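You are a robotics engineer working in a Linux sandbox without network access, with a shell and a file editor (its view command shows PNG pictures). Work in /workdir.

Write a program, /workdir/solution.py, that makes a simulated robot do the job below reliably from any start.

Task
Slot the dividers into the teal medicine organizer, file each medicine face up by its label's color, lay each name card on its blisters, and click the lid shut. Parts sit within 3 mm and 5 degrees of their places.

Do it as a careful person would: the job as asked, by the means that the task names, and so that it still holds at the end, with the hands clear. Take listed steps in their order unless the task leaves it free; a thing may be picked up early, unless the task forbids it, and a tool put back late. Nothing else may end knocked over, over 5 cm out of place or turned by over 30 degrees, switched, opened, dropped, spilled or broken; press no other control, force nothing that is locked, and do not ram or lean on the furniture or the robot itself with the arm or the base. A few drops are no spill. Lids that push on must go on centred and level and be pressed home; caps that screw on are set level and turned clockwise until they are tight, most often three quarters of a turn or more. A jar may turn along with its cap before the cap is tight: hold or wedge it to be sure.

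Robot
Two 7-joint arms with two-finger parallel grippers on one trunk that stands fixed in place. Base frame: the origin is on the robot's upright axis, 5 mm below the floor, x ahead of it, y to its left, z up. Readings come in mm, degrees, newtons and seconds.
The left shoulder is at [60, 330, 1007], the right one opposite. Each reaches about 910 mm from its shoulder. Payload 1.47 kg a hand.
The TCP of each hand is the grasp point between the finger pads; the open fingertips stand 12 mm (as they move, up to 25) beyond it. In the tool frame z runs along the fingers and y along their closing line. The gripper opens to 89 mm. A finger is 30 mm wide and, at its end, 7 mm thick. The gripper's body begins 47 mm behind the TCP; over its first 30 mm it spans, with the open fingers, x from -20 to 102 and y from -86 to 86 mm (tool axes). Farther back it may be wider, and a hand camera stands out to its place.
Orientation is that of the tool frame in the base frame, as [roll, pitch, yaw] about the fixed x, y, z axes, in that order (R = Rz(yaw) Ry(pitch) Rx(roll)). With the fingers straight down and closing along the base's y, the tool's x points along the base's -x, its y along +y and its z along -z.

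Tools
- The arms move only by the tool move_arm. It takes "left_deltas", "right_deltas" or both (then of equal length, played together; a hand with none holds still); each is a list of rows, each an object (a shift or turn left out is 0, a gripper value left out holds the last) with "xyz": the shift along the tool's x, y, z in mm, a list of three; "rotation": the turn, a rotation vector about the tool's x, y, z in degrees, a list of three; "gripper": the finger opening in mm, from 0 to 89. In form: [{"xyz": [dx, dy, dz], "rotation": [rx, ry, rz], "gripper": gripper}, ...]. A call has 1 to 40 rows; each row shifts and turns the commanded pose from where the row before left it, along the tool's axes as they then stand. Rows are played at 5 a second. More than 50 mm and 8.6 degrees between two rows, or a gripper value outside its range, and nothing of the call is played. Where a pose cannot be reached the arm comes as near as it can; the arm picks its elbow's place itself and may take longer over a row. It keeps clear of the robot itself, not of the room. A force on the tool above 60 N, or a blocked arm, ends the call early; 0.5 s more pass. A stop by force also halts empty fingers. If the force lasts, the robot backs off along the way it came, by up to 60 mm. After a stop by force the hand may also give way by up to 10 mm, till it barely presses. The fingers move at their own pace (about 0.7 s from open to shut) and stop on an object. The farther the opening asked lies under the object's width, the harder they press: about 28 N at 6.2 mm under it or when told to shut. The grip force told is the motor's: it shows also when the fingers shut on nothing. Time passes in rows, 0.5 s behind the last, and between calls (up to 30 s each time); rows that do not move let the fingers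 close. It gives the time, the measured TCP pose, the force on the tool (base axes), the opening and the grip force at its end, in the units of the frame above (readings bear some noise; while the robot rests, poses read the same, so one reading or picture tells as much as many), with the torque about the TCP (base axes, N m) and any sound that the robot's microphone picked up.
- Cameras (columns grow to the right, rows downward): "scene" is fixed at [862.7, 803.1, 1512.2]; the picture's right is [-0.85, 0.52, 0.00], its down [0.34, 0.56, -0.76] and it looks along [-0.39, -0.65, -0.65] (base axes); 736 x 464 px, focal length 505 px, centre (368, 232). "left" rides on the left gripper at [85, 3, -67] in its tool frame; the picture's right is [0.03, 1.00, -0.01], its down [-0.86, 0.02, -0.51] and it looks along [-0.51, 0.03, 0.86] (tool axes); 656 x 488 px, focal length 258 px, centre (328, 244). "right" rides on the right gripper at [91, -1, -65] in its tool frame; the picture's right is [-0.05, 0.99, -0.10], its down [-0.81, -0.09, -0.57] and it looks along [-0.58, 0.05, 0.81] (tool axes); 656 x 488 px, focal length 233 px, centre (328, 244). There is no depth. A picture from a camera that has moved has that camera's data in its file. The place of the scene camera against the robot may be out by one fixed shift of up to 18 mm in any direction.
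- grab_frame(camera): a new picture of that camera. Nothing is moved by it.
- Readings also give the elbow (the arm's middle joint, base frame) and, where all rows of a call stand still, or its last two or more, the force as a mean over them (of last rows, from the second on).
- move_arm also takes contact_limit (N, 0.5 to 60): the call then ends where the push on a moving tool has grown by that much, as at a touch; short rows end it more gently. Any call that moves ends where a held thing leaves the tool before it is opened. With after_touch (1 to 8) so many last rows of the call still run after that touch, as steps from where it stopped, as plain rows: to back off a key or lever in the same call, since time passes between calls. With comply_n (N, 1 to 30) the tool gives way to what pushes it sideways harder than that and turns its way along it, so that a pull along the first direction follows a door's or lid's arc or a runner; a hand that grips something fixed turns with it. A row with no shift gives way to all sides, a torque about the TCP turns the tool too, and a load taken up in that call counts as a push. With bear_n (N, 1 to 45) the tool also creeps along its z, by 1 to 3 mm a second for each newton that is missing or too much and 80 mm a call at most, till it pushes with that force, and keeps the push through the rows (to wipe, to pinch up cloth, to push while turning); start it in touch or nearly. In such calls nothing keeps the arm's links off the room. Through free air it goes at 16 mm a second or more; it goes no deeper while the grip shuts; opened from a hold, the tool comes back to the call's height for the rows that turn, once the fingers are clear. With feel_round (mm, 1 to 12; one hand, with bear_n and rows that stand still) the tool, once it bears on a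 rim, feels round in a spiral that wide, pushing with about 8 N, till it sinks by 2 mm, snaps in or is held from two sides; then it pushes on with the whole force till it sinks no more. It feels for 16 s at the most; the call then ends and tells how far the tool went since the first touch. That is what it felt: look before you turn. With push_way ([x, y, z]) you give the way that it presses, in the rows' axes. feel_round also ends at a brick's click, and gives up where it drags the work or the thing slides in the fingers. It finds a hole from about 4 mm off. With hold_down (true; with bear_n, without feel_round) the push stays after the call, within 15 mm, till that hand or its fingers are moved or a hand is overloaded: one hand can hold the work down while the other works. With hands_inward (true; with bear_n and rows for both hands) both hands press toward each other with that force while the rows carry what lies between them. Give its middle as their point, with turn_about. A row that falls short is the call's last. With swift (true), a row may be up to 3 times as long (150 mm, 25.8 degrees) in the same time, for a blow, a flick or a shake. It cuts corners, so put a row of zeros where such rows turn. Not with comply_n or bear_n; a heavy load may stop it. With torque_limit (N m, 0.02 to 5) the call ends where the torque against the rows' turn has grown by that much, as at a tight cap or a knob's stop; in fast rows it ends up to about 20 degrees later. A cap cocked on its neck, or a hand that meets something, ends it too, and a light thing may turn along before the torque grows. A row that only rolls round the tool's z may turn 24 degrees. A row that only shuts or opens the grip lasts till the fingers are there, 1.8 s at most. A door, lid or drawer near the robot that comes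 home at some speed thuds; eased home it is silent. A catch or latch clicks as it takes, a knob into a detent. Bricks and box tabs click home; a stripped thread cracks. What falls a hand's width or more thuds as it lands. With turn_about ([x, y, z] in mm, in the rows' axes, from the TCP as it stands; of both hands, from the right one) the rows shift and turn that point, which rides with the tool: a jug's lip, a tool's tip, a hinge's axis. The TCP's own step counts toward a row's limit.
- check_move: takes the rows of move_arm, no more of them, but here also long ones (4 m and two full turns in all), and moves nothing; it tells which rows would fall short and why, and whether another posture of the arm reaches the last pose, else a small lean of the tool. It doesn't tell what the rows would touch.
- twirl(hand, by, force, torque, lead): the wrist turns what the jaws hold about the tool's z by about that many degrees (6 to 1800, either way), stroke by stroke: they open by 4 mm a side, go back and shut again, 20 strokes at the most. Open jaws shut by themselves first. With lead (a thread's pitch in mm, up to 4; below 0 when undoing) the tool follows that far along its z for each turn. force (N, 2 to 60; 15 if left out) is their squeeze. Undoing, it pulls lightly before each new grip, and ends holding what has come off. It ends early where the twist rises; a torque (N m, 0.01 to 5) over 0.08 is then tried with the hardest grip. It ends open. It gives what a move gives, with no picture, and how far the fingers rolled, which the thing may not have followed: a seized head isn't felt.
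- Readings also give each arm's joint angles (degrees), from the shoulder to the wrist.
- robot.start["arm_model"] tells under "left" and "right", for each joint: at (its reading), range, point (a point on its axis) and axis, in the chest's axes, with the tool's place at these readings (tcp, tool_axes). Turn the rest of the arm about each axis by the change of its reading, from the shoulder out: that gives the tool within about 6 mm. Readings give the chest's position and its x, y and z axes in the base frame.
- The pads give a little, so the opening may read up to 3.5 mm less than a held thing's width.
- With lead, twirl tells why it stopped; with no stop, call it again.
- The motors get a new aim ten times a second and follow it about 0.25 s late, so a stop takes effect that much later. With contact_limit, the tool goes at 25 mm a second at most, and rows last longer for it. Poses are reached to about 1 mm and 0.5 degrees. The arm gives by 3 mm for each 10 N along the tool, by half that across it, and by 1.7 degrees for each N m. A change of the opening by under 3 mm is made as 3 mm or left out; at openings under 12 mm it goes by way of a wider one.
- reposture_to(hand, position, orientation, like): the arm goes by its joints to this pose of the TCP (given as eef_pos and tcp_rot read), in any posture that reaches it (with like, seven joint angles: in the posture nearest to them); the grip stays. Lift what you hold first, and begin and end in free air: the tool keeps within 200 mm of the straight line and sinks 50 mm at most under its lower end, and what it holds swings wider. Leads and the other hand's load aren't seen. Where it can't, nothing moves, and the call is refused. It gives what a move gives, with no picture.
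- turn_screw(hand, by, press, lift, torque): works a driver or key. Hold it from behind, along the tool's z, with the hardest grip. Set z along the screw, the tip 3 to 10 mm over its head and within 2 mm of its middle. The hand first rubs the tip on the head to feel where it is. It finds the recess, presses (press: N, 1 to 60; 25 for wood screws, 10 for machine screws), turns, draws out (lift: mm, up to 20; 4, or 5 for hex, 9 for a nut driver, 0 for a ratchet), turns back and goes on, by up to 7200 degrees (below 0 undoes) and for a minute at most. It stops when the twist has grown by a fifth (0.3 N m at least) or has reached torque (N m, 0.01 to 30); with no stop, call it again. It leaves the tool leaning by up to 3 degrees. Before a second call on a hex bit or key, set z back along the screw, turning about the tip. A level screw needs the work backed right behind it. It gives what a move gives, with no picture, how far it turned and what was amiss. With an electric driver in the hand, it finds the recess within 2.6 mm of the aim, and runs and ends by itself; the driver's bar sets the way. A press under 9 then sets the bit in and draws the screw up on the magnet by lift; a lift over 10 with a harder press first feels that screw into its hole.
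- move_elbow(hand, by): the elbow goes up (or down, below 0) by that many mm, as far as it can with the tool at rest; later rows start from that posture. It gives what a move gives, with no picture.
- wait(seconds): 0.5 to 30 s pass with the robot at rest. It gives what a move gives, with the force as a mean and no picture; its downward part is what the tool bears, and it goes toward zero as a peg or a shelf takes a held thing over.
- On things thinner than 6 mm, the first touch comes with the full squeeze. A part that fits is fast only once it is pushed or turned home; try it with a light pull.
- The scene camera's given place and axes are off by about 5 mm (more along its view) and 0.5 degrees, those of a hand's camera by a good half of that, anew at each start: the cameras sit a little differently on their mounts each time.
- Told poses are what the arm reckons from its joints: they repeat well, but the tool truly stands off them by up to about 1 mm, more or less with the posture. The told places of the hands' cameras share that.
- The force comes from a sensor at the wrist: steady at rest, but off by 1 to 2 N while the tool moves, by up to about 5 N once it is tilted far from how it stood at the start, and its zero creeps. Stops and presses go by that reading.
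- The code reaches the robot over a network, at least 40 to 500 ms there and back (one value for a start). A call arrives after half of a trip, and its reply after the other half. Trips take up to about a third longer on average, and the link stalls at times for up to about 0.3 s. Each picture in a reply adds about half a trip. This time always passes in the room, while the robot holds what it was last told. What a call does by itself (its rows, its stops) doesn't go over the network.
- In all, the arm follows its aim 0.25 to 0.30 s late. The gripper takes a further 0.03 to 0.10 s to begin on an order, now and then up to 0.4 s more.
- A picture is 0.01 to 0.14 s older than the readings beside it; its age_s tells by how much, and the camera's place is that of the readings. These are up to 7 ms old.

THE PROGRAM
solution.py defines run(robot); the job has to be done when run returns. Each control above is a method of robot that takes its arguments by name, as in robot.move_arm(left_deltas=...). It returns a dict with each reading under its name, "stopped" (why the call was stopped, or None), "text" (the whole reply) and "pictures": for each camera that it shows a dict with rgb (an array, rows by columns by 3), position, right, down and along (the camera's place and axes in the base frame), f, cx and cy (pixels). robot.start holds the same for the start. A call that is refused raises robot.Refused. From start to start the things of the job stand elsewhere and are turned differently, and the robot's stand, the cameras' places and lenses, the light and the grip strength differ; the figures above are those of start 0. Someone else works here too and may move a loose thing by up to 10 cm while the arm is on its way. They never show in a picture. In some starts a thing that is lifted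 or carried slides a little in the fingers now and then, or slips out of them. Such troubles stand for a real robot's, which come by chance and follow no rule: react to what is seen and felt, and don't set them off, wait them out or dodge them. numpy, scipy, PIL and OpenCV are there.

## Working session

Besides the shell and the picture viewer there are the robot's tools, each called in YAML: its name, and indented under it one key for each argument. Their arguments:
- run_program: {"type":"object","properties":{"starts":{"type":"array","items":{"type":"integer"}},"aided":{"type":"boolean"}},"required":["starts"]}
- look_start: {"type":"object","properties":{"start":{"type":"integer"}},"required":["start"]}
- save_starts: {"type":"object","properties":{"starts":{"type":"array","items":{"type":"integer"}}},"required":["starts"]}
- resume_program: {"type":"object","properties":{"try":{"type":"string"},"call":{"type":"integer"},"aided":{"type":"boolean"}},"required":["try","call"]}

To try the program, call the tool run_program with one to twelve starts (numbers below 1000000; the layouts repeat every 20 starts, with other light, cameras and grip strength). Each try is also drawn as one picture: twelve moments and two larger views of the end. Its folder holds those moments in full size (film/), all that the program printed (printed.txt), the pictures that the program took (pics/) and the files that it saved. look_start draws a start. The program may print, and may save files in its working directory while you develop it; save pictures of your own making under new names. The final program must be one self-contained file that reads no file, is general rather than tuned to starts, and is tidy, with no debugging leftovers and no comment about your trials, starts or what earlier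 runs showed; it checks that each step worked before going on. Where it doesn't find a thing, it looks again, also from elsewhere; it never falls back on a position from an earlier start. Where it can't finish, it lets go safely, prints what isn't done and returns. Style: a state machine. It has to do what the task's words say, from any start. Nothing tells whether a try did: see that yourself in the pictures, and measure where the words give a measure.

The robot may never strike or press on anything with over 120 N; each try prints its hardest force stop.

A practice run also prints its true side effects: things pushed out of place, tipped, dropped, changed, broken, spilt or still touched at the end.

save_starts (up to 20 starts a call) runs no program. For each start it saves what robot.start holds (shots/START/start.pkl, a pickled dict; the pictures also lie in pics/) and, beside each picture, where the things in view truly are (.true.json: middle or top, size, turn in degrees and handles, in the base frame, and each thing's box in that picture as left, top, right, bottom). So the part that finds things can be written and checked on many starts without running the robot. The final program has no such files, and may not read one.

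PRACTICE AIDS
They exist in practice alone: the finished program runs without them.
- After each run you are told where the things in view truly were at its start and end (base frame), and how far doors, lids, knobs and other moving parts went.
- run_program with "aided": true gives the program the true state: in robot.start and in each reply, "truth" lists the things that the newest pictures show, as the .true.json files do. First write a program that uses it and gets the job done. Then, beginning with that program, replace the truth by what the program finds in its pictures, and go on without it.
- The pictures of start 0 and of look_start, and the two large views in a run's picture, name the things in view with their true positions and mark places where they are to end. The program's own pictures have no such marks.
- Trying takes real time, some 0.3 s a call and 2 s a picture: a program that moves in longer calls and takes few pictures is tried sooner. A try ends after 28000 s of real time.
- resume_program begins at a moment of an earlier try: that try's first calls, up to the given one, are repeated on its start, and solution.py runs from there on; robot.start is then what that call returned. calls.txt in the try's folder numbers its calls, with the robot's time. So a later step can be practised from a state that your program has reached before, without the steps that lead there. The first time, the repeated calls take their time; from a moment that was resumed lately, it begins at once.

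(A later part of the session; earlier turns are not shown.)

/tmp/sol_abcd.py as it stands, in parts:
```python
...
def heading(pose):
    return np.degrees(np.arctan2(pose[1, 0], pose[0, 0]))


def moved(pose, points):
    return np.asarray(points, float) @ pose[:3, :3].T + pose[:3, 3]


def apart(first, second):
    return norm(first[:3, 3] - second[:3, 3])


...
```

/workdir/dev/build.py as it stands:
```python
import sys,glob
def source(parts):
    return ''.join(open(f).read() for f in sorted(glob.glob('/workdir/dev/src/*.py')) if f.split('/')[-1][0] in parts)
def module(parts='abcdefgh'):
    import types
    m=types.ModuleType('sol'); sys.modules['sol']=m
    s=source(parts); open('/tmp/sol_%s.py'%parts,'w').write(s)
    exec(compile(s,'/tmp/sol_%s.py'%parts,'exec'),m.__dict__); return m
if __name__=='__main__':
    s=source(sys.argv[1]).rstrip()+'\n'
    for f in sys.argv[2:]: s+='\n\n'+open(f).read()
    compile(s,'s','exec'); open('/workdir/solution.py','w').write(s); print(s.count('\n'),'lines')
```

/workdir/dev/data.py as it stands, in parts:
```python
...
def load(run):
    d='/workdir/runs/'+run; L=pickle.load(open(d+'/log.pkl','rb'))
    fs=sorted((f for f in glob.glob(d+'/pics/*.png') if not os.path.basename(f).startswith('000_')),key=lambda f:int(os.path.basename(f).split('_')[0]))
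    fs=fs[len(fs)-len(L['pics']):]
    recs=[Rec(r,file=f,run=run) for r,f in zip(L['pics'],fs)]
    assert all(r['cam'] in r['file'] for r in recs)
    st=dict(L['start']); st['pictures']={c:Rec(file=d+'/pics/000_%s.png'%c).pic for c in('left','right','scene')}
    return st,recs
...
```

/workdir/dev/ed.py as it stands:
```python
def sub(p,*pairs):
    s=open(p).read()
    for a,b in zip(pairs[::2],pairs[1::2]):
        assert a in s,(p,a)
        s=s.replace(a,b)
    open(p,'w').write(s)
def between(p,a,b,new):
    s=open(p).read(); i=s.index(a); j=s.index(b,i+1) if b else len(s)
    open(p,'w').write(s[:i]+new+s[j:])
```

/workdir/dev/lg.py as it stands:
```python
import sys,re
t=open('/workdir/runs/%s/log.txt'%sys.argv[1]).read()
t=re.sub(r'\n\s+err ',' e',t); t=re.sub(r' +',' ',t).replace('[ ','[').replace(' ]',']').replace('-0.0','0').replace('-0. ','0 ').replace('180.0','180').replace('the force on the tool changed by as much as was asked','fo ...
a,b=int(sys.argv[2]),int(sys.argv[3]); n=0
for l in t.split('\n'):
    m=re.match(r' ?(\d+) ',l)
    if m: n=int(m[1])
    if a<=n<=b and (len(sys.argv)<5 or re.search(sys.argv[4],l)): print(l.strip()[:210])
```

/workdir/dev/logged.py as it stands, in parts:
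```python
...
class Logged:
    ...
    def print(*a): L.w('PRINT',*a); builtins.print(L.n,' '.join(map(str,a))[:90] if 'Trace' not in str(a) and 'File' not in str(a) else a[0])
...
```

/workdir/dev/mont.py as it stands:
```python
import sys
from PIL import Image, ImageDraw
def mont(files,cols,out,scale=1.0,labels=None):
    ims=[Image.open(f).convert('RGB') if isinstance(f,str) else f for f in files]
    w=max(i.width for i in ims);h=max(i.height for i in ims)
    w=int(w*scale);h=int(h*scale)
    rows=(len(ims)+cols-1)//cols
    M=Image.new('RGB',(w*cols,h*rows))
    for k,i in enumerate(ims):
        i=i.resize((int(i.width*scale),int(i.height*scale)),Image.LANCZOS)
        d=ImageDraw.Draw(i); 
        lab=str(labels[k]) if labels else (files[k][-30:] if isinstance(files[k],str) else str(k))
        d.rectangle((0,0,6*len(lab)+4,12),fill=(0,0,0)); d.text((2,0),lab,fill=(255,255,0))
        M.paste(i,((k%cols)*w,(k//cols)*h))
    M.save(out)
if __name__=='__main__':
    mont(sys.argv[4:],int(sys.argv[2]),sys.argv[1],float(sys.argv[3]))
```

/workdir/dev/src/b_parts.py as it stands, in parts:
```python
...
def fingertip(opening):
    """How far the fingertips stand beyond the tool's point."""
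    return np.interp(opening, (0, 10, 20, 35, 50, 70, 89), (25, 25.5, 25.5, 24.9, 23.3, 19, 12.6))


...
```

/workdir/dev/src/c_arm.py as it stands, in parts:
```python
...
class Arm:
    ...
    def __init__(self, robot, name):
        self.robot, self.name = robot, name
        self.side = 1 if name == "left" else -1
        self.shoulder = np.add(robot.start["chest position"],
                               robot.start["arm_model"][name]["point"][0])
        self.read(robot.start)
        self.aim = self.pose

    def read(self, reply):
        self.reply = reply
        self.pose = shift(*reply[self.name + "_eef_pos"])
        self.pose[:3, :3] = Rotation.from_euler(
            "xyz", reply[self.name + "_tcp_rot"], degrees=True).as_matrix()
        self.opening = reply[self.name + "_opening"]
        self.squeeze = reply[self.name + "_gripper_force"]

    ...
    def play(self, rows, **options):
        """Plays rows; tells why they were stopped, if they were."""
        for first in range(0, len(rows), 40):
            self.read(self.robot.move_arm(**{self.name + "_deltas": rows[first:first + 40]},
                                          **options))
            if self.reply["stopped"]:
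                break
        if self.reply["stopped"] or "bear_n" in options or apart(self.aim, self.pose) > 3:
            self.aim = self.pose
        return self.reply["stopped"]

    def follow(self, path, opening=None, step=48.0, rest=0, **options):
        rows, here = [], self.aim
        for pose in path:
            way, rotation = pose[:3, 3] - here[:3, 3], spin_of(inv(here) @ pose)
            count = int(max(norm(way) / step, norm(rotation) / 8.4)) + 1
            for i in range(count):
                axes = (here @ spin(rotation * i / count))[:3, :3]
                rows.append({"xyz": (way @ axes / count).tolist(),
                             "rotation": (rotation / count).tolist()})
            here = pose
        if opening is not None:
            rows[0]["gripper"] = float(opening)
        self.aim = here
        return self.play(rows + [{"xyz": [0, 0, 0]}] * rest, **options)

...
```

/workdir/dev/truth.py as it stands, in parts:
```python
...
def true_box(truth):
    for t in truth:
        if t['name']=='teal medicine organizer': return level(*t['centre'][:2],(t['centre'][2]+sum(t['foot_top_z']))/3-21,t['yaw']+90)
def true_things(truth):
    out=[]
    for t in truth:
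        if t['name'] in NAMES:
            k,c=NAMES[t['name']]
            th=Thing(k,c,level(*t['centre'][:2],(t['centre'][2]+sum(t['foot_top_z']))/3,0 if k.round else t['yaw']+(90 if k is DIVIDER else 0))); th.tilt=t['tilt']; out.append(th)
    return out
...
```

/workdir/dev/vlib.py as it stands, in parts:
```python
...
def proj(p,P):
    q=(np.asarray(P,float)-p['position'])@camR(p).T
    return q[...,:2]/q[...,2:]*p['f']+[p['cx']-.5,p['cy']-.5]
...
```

View /workdir/tmp/m.png

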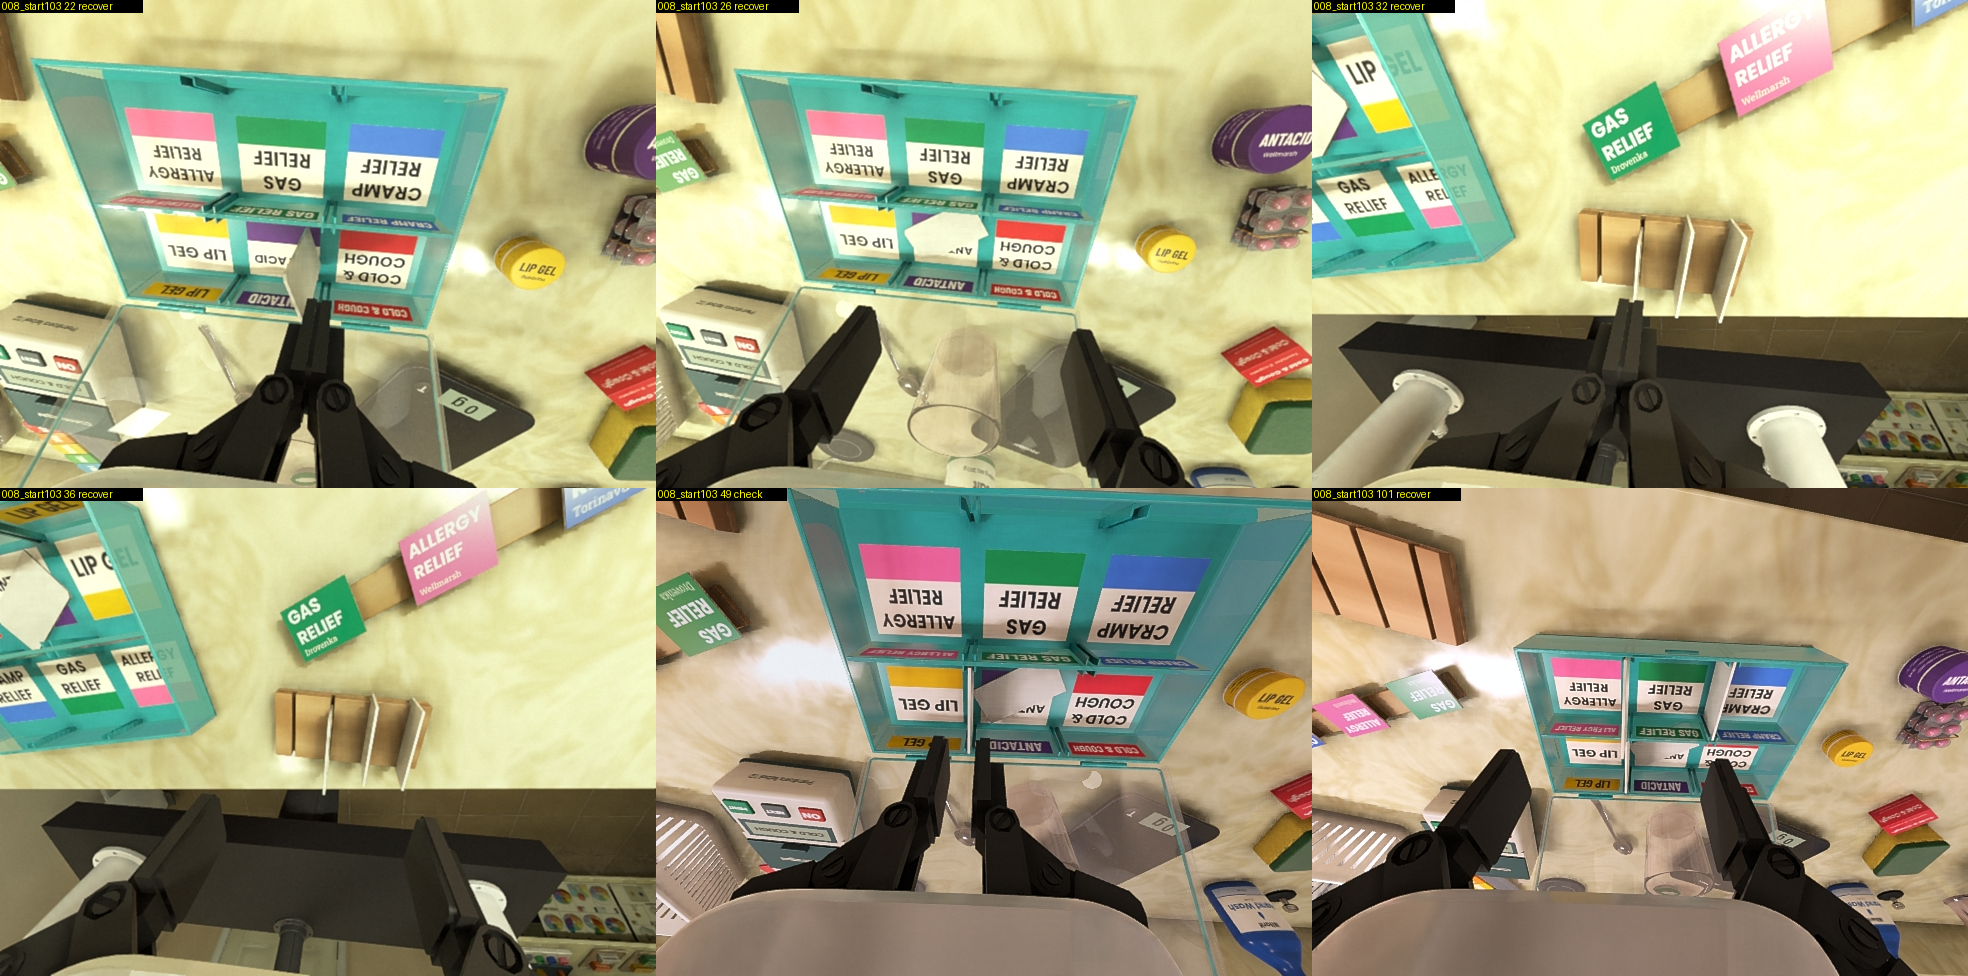

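```bash
cd /workdir && python3 dev/lg.py 008_start103 139 152 | cut -c1-110 | sed -n '1,7p;14,16p'; cat > dev/common.py <<'E'
import sys,re,glob,os,pickle,json,time,types; sys.path.insert(0,'/workdir/dev')
import build,data
from PIL import Image
from mont import mont
sol=build.module(os.environ.get('PARTS','abcdefgh')); globals().update({k:v for k,v in sol.__dict__.items() if k[0]!='_'}); exec(open('/workdir/dev/truth.py').read())
def runs(pat): return sorted(os.path.basename(f) for p in pat.split(',') for f in glob.glob('/workdir/runs/'+p))
np.set_printoptions(precision=2,suppress=True,linewidth=200)
E
python3 - <<'E'
import sys; sys.path.insert(0,'/workdir/dev')
from common import *
for run in runs('007*,008*'):
    st,R=data.load(run); out=[]; pb=None; k=0
    for r in R:
        b=true_box(r['truth'])
        if b is not None:
            if pb is not None and (apart(b,pb)>2.3 or abs(heading(inv(pb)@b))>1.5): out.append('[box %s %d: %.0fmm %.0f]'%(r['state'],r['n'],apart(b,pb),heading(inv(pb)@b)))
            pb=b
        if r['state']=='carry':
            kn,c,_,_=r['errands'][r['errand']]; exp=r['tool']@inv(r['hold'])
            t=min((t for t in true_things(r['truth']) if t.kind.name==kn and t.colour==c),key=lambda t:apart(t.pose,exp))
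            d=(inv(exp)@t.pose)[:3,3]
            if norm(d)>2 or t.tilt>1: out.append('%d %s%s t%d'%(r['n'],kn[:3],np.round(d).astype(int).tolist(),t.tilt))
    print(run[-3:],' '.join(out)[:700])
D=[]
for f in glob.glob('/workdir/runs/008*/log.txt'):
    t=re.sub(r'\n\s+err ',' err',open(f).read()).split('\n'); L=[l for l in t if 'err' in l or l.startswith('--')]
    for i,l in enumerate(L):
        if l.startswith('-- place') and 'STOP' not in L[i+2]:
            D.append([[float(x) for x in re.findall(r'-?[\d.]+',L[j].split('err')[1])] for j in (i-1,i+1,i+2)])
D=np.array(D)
for g in (0,.5,1): print(g,(D[:,2]-g*D[:,1]-(1-g)*D[:,0]).std(0))
print((D[:,1]-D[:,0]).std(0),D[:,1].std(0))
E
```

```text
139 240.0 l n9 352.7 463.2 910.3 | 179.9 0.0 -88.8 | F 0.4 -0.4 0.3 | g 50.0 o 49.9 0.0 el 1195 j2 -55 j3 -61 
140 pic left
-- grasp
141 243.7 l n14 352.3 463.9 847.7 | 179.8 0.1 -88.8 | F 0.2 -0.1 0.0 | g o 49.9 0.1 el 1200 j2 -52 j3 -72 tw 1
142 245.1 l n3 352.9 462.9 847.5 | 179.8 0.1 -88.8 | F 0.2 0.3 0.1 | g 35.5 31.4 o 30.7 0.1 el 1201 j2 -52 j3 
143 246.5 l n3 352.9 463.0 847.5 | 179.8 0.1 -88.8 | F 0.2 0.0 0.1 | g 35.2 31.2 o 30.7 0.1 el 1201 j2 -52 j3 
144 248.0 l n3 352.9 463.0 847.5 | 179.8 0.1 -88.8 | F 0.4 0.0 0.0 | g 35.0 31.1 o 30.7 0.0 el 1201 j2 -52 j3 
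151 257.7 l n3 352.9 463.0 847.5 | 179.8 0.1 -88.8 | F 0.1 -0.2 0.4 | g 33.7 29.7 o 30.1 0.0 el 1201 j2 -52 j3
PRINT grasp: the fingers missed the blue blister bundle
-- recover
rt0 106 bli[0, 0, -3] t1 112 bli[1, -1, -6] t1 118 bli[0, 0, -6] t0 214 nam[1, 0, 2] t0
rt2 
rt9 180 nam[1, 0, 1] t2
101 45 div[-1, 1, 2] t0 132 bli[1, 1, 2] t0 172 nam[0, 0, 2] t0 [box swing_lid 188: 6mm -1]
103 44 div[2, -1, -1] t0 [box check 49: 3mm 0] 74 div[2, -1, 1] t0 80 div[2, 0, 2] t0 [box place 83: 3mm 0] 86 div[3, -1, 1] t0 92 div[2, -2, 1] t1 121 pot[2, 0, 0] t0 182 bli[-1, 0, 0] t15 188 bli[-2, 0, 1] t24 194 bli[-1, 0, 1] t24 238 nam[2, 1, 2] t0 256 nam[2, 1, 1] t0
104 45 div[-1, 0, 2] t0 [box place 48: 3mm 1] 51 div[-1, 0, 2] t0 88 tub[2, 0, 2] t0 114 bli[1, 0, 3] t0 127 bli[-1, -1, 3] t0 141 car[1, 0, 2] t0
105 34 div[-1, 1, 1] t0 136 car[0, 1, 2] t0 176 nam[-1, 0, 2] t0
106 57 div[1, 0, 3] t0 124 bli[-1, 0, 2] t0 150 nam[2, 0, 1] t1
107 82 pot[1, -1, -4] t0 162 nam[-2, 0, 0] t0 175 nam[-2, 0, 1] t1 [box swing_lid 190: 3mm -1]
108 45 div[2, 0, 1] t0 57 div[2, -1, 3] t0 120 bli[1, 0, 3] t0 172 nam[2, 0, 0] t0 [box latch 197: 3mm -1]
110 109 bli[-1, 0, 3] t0 149 nam[0, 0, 2] t1 [box swing_lid 190: 3mm 1]
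112 45 div[0, 0, 2] t0 95 bli[0, 0, 2] t0 108 bli[0, 0, 2] t0 135 car[0, 2, 2] t0 148 nam[2, 0, 1] t1 161 nam[0, 0, 2] t0
115 45 div[0, 0, -4] t0 83 car[0, 0, 2] t0 108 tub[0, 0, 2] t0 134 bli[0, -1, 2] t0
117 108 bli[1, 0, 3] t0 123 bli[-2, 0, 1] t0
119 57 div[-2, 0, 2] t0 [box place 60: 3mm 0] 63 div[-2, 0, 2] t0 [box check 68: 3mm -1] 126 bli[1, 0, 2] t0 139 bli[1, 0, 2] t0
0 [0.5  0.66 0.85 0.08 0.09 0.14]
0.5 [0.38 0.44 0.57 0.05 0.06 0.08]
1 [0.41 0.4  0.56 0.05 0.05 0.06]
[0.5  0.65 0.88 0.08 0.09 0.14] [0.51 0.52 1.   0.16 0.14 0.18]
```

```bash
cd /workdir
python3 - <<'E'
import sys; sys.path.insert(0,'/workdir/dev')
from ed import *
sub('dev/src/c_arm.py','        self.aim = self.pose\n\n    def read','\n    def read','[], self.aim','[], self.pose','        self.aim = here\n','','''        if self.reply["stopped"] or "bear_n" in options or apart(self.aim, self.pose) > 3:
            self.aim = self.pose
''','')
from common import *
from vlib import proj
ims=[]
for run,i in [('008_start101',0),('008_start103',3),('008_start104',1),('008_start105',4)]:
    st,R=data.load(run)
    for r in (R[i],R[6]):
        p=r.pic; o=r['opening']; t=fingertip(o); g=o/2
        c=proj(p,moved(r['tool'],(0,g if o>50 else 0,t-12))).astype(int); S=5
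        im=cv2.resize(p['rgb'][c[1]-48:c[1]+48,c[0]-48:c[0]+48],None,fx=S,fy=S,interpolation=cv2.INTER_CUBIC); im=(255*(im/255)**.55).astype(np.uint8)
        for s in(-1,1):
            for P in itertools.product((-15,15),(s*g,s*(g+7)),(t,t-37)):
                q=(proj(p,moved(r['tool'],P))-c+48+.5)*S-.5; cv2.circle(im,tuple(q.astype(int).tolist()),3,(255,0,0),-1)
        ims.append(Image.fromarray(im))
mont(ims,4,'tmp/m.png')
E
```

```text
(no output)
```

View /workdir/tmp/m.png

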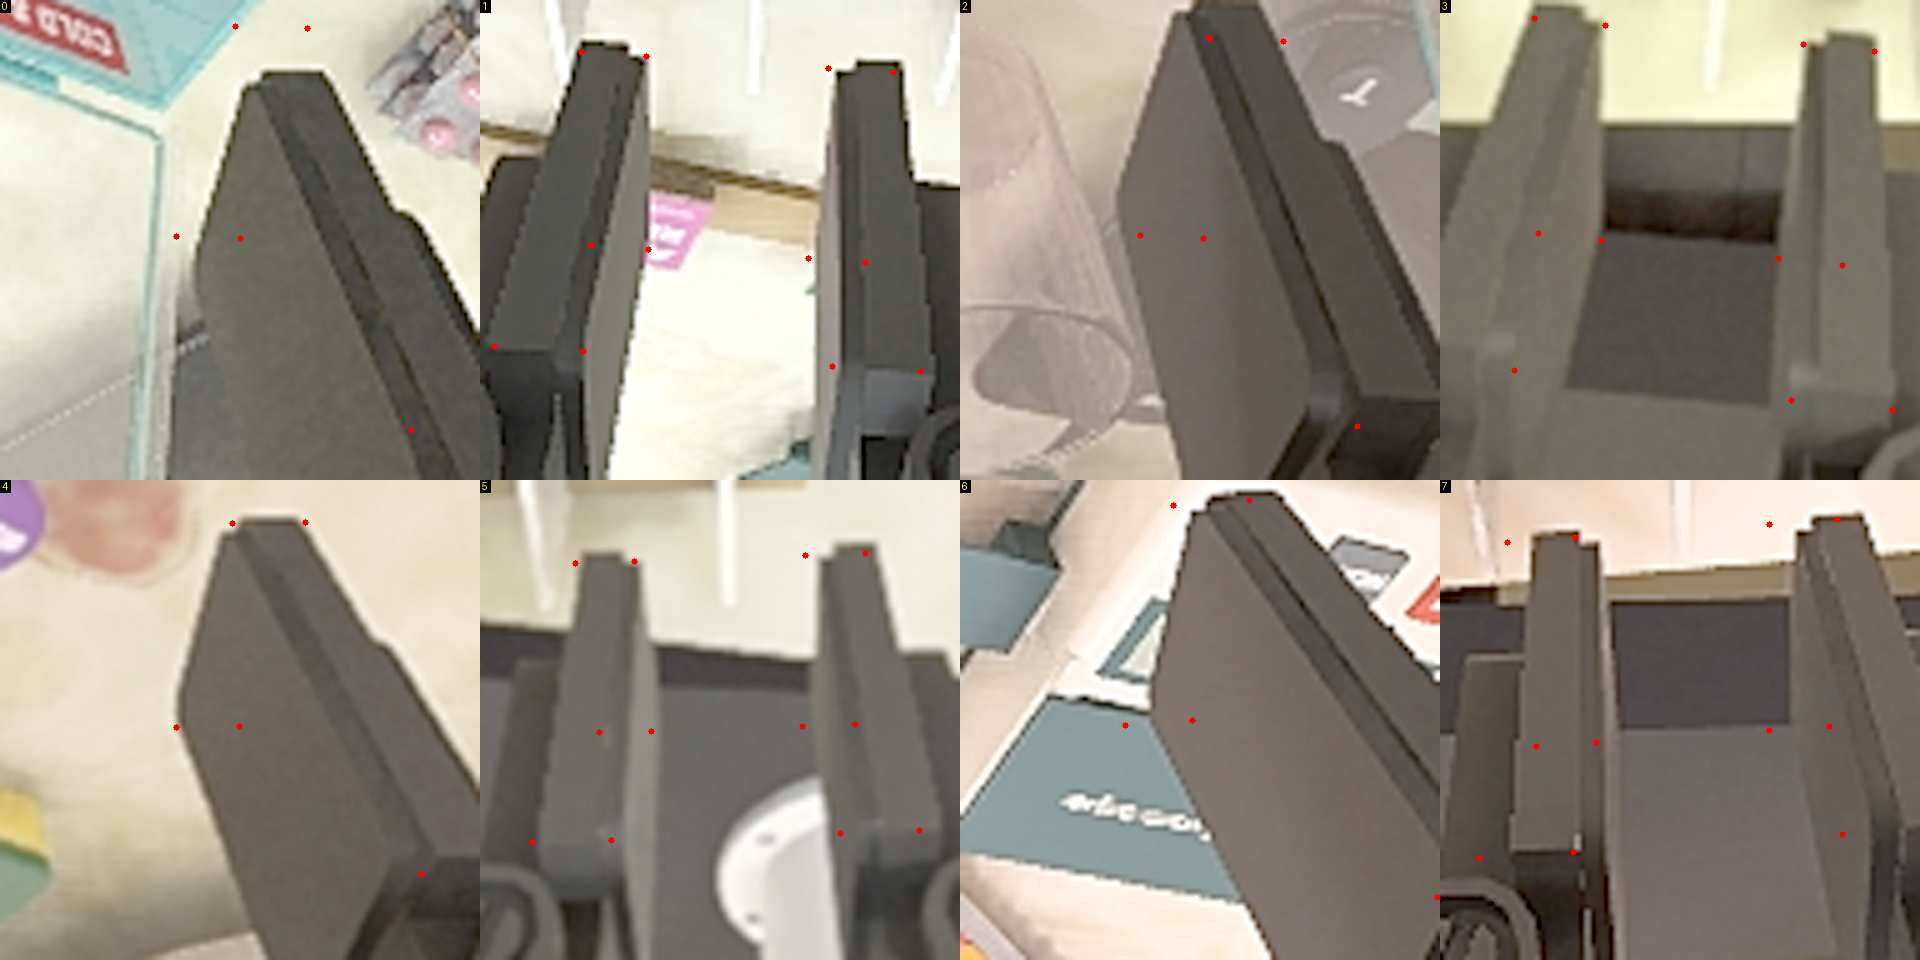

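```bash
cd /workdir && wc -l dev/src/* && cat dev/src/a_geometry.py dev/src/b_parts.py
```

```text
   92 dev/src/a_geometry.py
  123 dev/src/b_parts.py
  101 dev/src/c_arm.py
  168 dev/src/d_planner.py
  253 dev/src/h_job.py
  737 total
"""Fill the teal medicine organizer: dividers, medicines, name cards, then the lid.

Lengths are in mm, angles in degrees, forces in N; a pose is a 4 x 4 matrix.
The organizer's own frame lies on the counter under its middle, with x toward
the hinge and y along the rows of compartments.
"""
import enum
import itertools
from dataclasses import dataclass, field

import cv2
import numpy as np
from numpy.linalg import inv, norm
from scipy import ndimage
from scipy.optimize import least_squares
from scipy.spatial.transform import Rotation


# --------------------------------------------------------------------------
# Geometry
# --------------------------------------------------------------------------

def shift(x=0.0, y=0.0, z=0.0):
    pose = np.eye(4)
    pose[:3, 3] = x, y, z
    return pose


def turn(axis, degrees):
    i, j = {"x": (1, 2), "y": (2, 0), "z": (0, 1)}[axis]
    cos, sin = np.cos(np.radians(degrees)), np.sin(np.radians(degrees))
    pose = np.eye(4)
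    pose[i, i], pose[i, j], pose[j, i], pose[j, j] = cos, -sin, sin, cos
    return pose


def spin(vector):
    """The turn that a rotation vector in degrees stands for."""
    pose = np.eye(4)
    pose[:3, :3] = cv2.Rodrigues(np.radians(np.asarray(vector, float)))[0]
    return pose


def spin_of(pose):
    return Rotation.from_matrix(pose[:3, :3]).as_rotvec(degrees=True)


def level(x, y, z, yaw):
    return shift(x, y, z) @ turn("z", yaw)


def heading(pose):
    return np.degrees(np.arctan2(pose[1, 0], pose[0, 0]))


def moved(pose, points):
    return np.asarray(points, float) @ pose[:3, :3].T + pose[:3, 3]


def apart(first, second):
    return norm(first[:3, 3] - second[:3, 3])


def wrap(angle, period=360.0):
    return (angle + period / 2) % period - period / 2


def unit(vectors):
    return vectors / (norm(vectors, axis=-1, keepdims=True) + 1e-9)


def block(xs, ys, zs):
    """A cuboid, as the matrix that maps the cube from -1 to 1 onto it."""
    spans = np.array([xs, ys, zs], float)
    return shift(*spans.mean(axis=1)) @ np.diag([*np.ptp(spans, axis=1) / 2, 1])


def clearance(movers, obstacles, enough=25.0):
    """The least gap between two sets of cuboids, by their separating axes."""
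    movers = movers.reshape(-1, 4, 4)
    offsets = obstacles[None, :, :3, 3] - movers[:, None, :3, 3]
    radii = [norm(blocks[:, :3, :3], axis=(1, 2)) for blocks in (movers, obstacles)]
    i, j = np.nonzero(norm(offsets, axis=-1) - radii[0][:, None] - radii[1] < enough)
    ours, theirs = movers[i, :3, :3].swapaxes(1, 2), obstacles[j, :3, :3].swapaxes(1, 2)
    edges = np.concatenate([ours, theirs], axis=1)
    crosses = np.cross(ours[:, :, None], theirs[:, None]).reshape(-1, 9, 3)
    axes = unit(np.concatenate([edges, crosses], axis=1))
    gaps = (np.abs(axes @ offsets[i, j][:, :, None])[..., 0]
            - np.abs(axes @ edges.swapaxes(1, 2)).sum(axis=-1))
    return gaps.max(axis=1).min(initial=enough)


# --------------------------------------------------------------------------
# The things of the job, and the gripper
# --------------------------------------------------------------------------

@dataclass(frozen=True)
class Kind:
    """A sort of thing. Its frame is at its middle; it is gripped across its y."""
    name: str
    size: tuple
    bites: tuple        # how far the fingertips may go below its top, best first
    gentle: float = 0   # the grip force that is enough for it, if it is delicate
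    round: bool = False

    @property
    def block(self):
        return np.diag([*np.divide(self.size, 2), 1])

    @property
    def spins(self):
        """Turns about its upright axis that leave its shape as it is."""
        return range(0, 360, 15 if self.round else 180)


DIVIDER = Kind("divider", (69, 2, 36), (20,))
CARTON = Kind("carton", (54, 32, 24), (16, 9), gentle=1.5)
TUB = Kind("tub", (38, 38, 32), (18, 10), round=True)
POT = Kind("pot", (35, 35, 24.4), (16, 9), round=True)
BUNDLE = Kind("blister bundle", (48, 32, 21.2), (15, 10), gentle=1.5)
CARD = Kind("name card", (50, 38, 1.5), (8, 5), gentle=1.2)

MEDICINES = {"red": CARTON, "purple": TUB, "yellow": POT,
             "blue": BUNDLE, "green": BUNDLE, "pink": BUNDLE}

HALF_DEPTH, HALF_WIDTH, RIM, WALL, FLOOR = 75.5, 115.0, 42.0, 2.0, 4.0
ROWS, COLUMNS, SLOTS = (-37.25, 37.25), (-76.0, 0.0, 76.0), (-38.0, 38.0)
HINGE = shift(77, 0, 43)
LID_LENGTH = 156.0

ORGANIZER = np.array(
    [block((x - WALL / 2, x + WALL / 2), (-HALF_WIDTH, HALF_WIDTH), (0, RIM))
     for x in (WALL / 2 - HALF_DEPTH, 0, HALF_DEPTH - WALL / 2)]
    + [block((-HALF_DEPTH, HALF_DEPTH), (s * HALF_WIDTH, s * (HALF_WIDTH - WALL)), (0, RIM))
       for s in (-1, 1)])
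DOWN = turn("y", 180)


def lid_frame(angle):
    """In the organizer's frame: x from the hinge to the lid's edge, z to its inside."""
    return HINGE @ turn("y", angle - 180)


def fingertip(opening):
    """How far the fingertips stand beyond the tool's point."""
    return np.interp(opening, (0, 10, 20, 35, 50, 70, 89), (25, 25.5, 25.5, 24.9, 23.3, 19, 12.6))


def gripper_blocks(opening):
    gap, tip = opening / 2, fingertip(opening)
    knuckle = np.array([0, np.interp(opening, (0, 40, 89), (51, 69, 86)),
                        np.interp(opening, (0, 40, 89), (-36, -45, -70))])
    link = knuckle - (0, gap + 14, tip - 38)
    finger = np.array([
        block((-15, 15), (gap, gap + 7), (tip - 37, tip)),
        block((-9, 9), (gap + 7, gap + 15), (tip - 45, tip - 8)),
        shift(*knuckle) @ turn("x", np.degrees(np.arctan2(link[2], link[1])))
        @ block((-8, 8), (-norm(link), 0), (-14, 0)),
        block((-8, 8), (40, knuckle[1]), (knuckle[2] - 30, knuckle[2]))])
    body = [block((-22, 30), (-52, 52), (-80, -45)),
            block((-38, 38), (-52, 52), (-150, -80)),
            block((-42, 42), (-42, 42), (-290, -150)),
            block((-56, -32), (-16, 16), (-115, -77)),
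            block((74, 114), (-16, 16), (-95, -60)),
            block((37, 90), (-13, 13), (-125, -85))]
    return np.concatenate([finger, turn("z", 180) @ finger, body])


@dataclass(eq=False)
class Thing:
    kind: Kind
    colour: str
    pose: np.ndarray


@dataclass(eq=False)
class Errand:
    """One thing to be brought to its seat, a pose in the organizer's frame."""
    kind: Kind
    colour: str
    seat: np.ndarray
    stage: int
    done: bool = False
    tries: int = 0

    def __str__(self):
        return f"{self.colour} {self.kind.name}"


@dataclass
class Scene:
    """What is known of the counter: the organizer, its lid, the loose things, the errands."""
    box: np.ndarray = None
    lid: float = 120.0
    things: list = field(default_factory=list)
    errands: list = field(default_factory=list)

    @property
    def counter(self):
        return self.box[2, 3]

    def contents(self, but=None):
        """The organizer's walls and what has been put between them, in its frame."""
        filed = [e.seat @ e.kind.block for e in self.errands if e.done and e is not but]
        return np.array([*ORGANIZER, *filed])

    def obstacles(self, but=None, lid=True):
        fixed = [*self.contents(but), block((-900, 900), (-900, 900), (-50, -2))]
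        if lid:
            fixed.append(lid_frame(self.lid)
                         @ block((0, LID_LENGTH + 8), (-HALF_WIDTH - 3, HALF_WIDTH + 3), (-4, 4)))
        loose = [t.pose @ t.kind.block for t in self.things if t is not but]
        return np.array([*(self.box @ np.array(fixed)), *loose])
```

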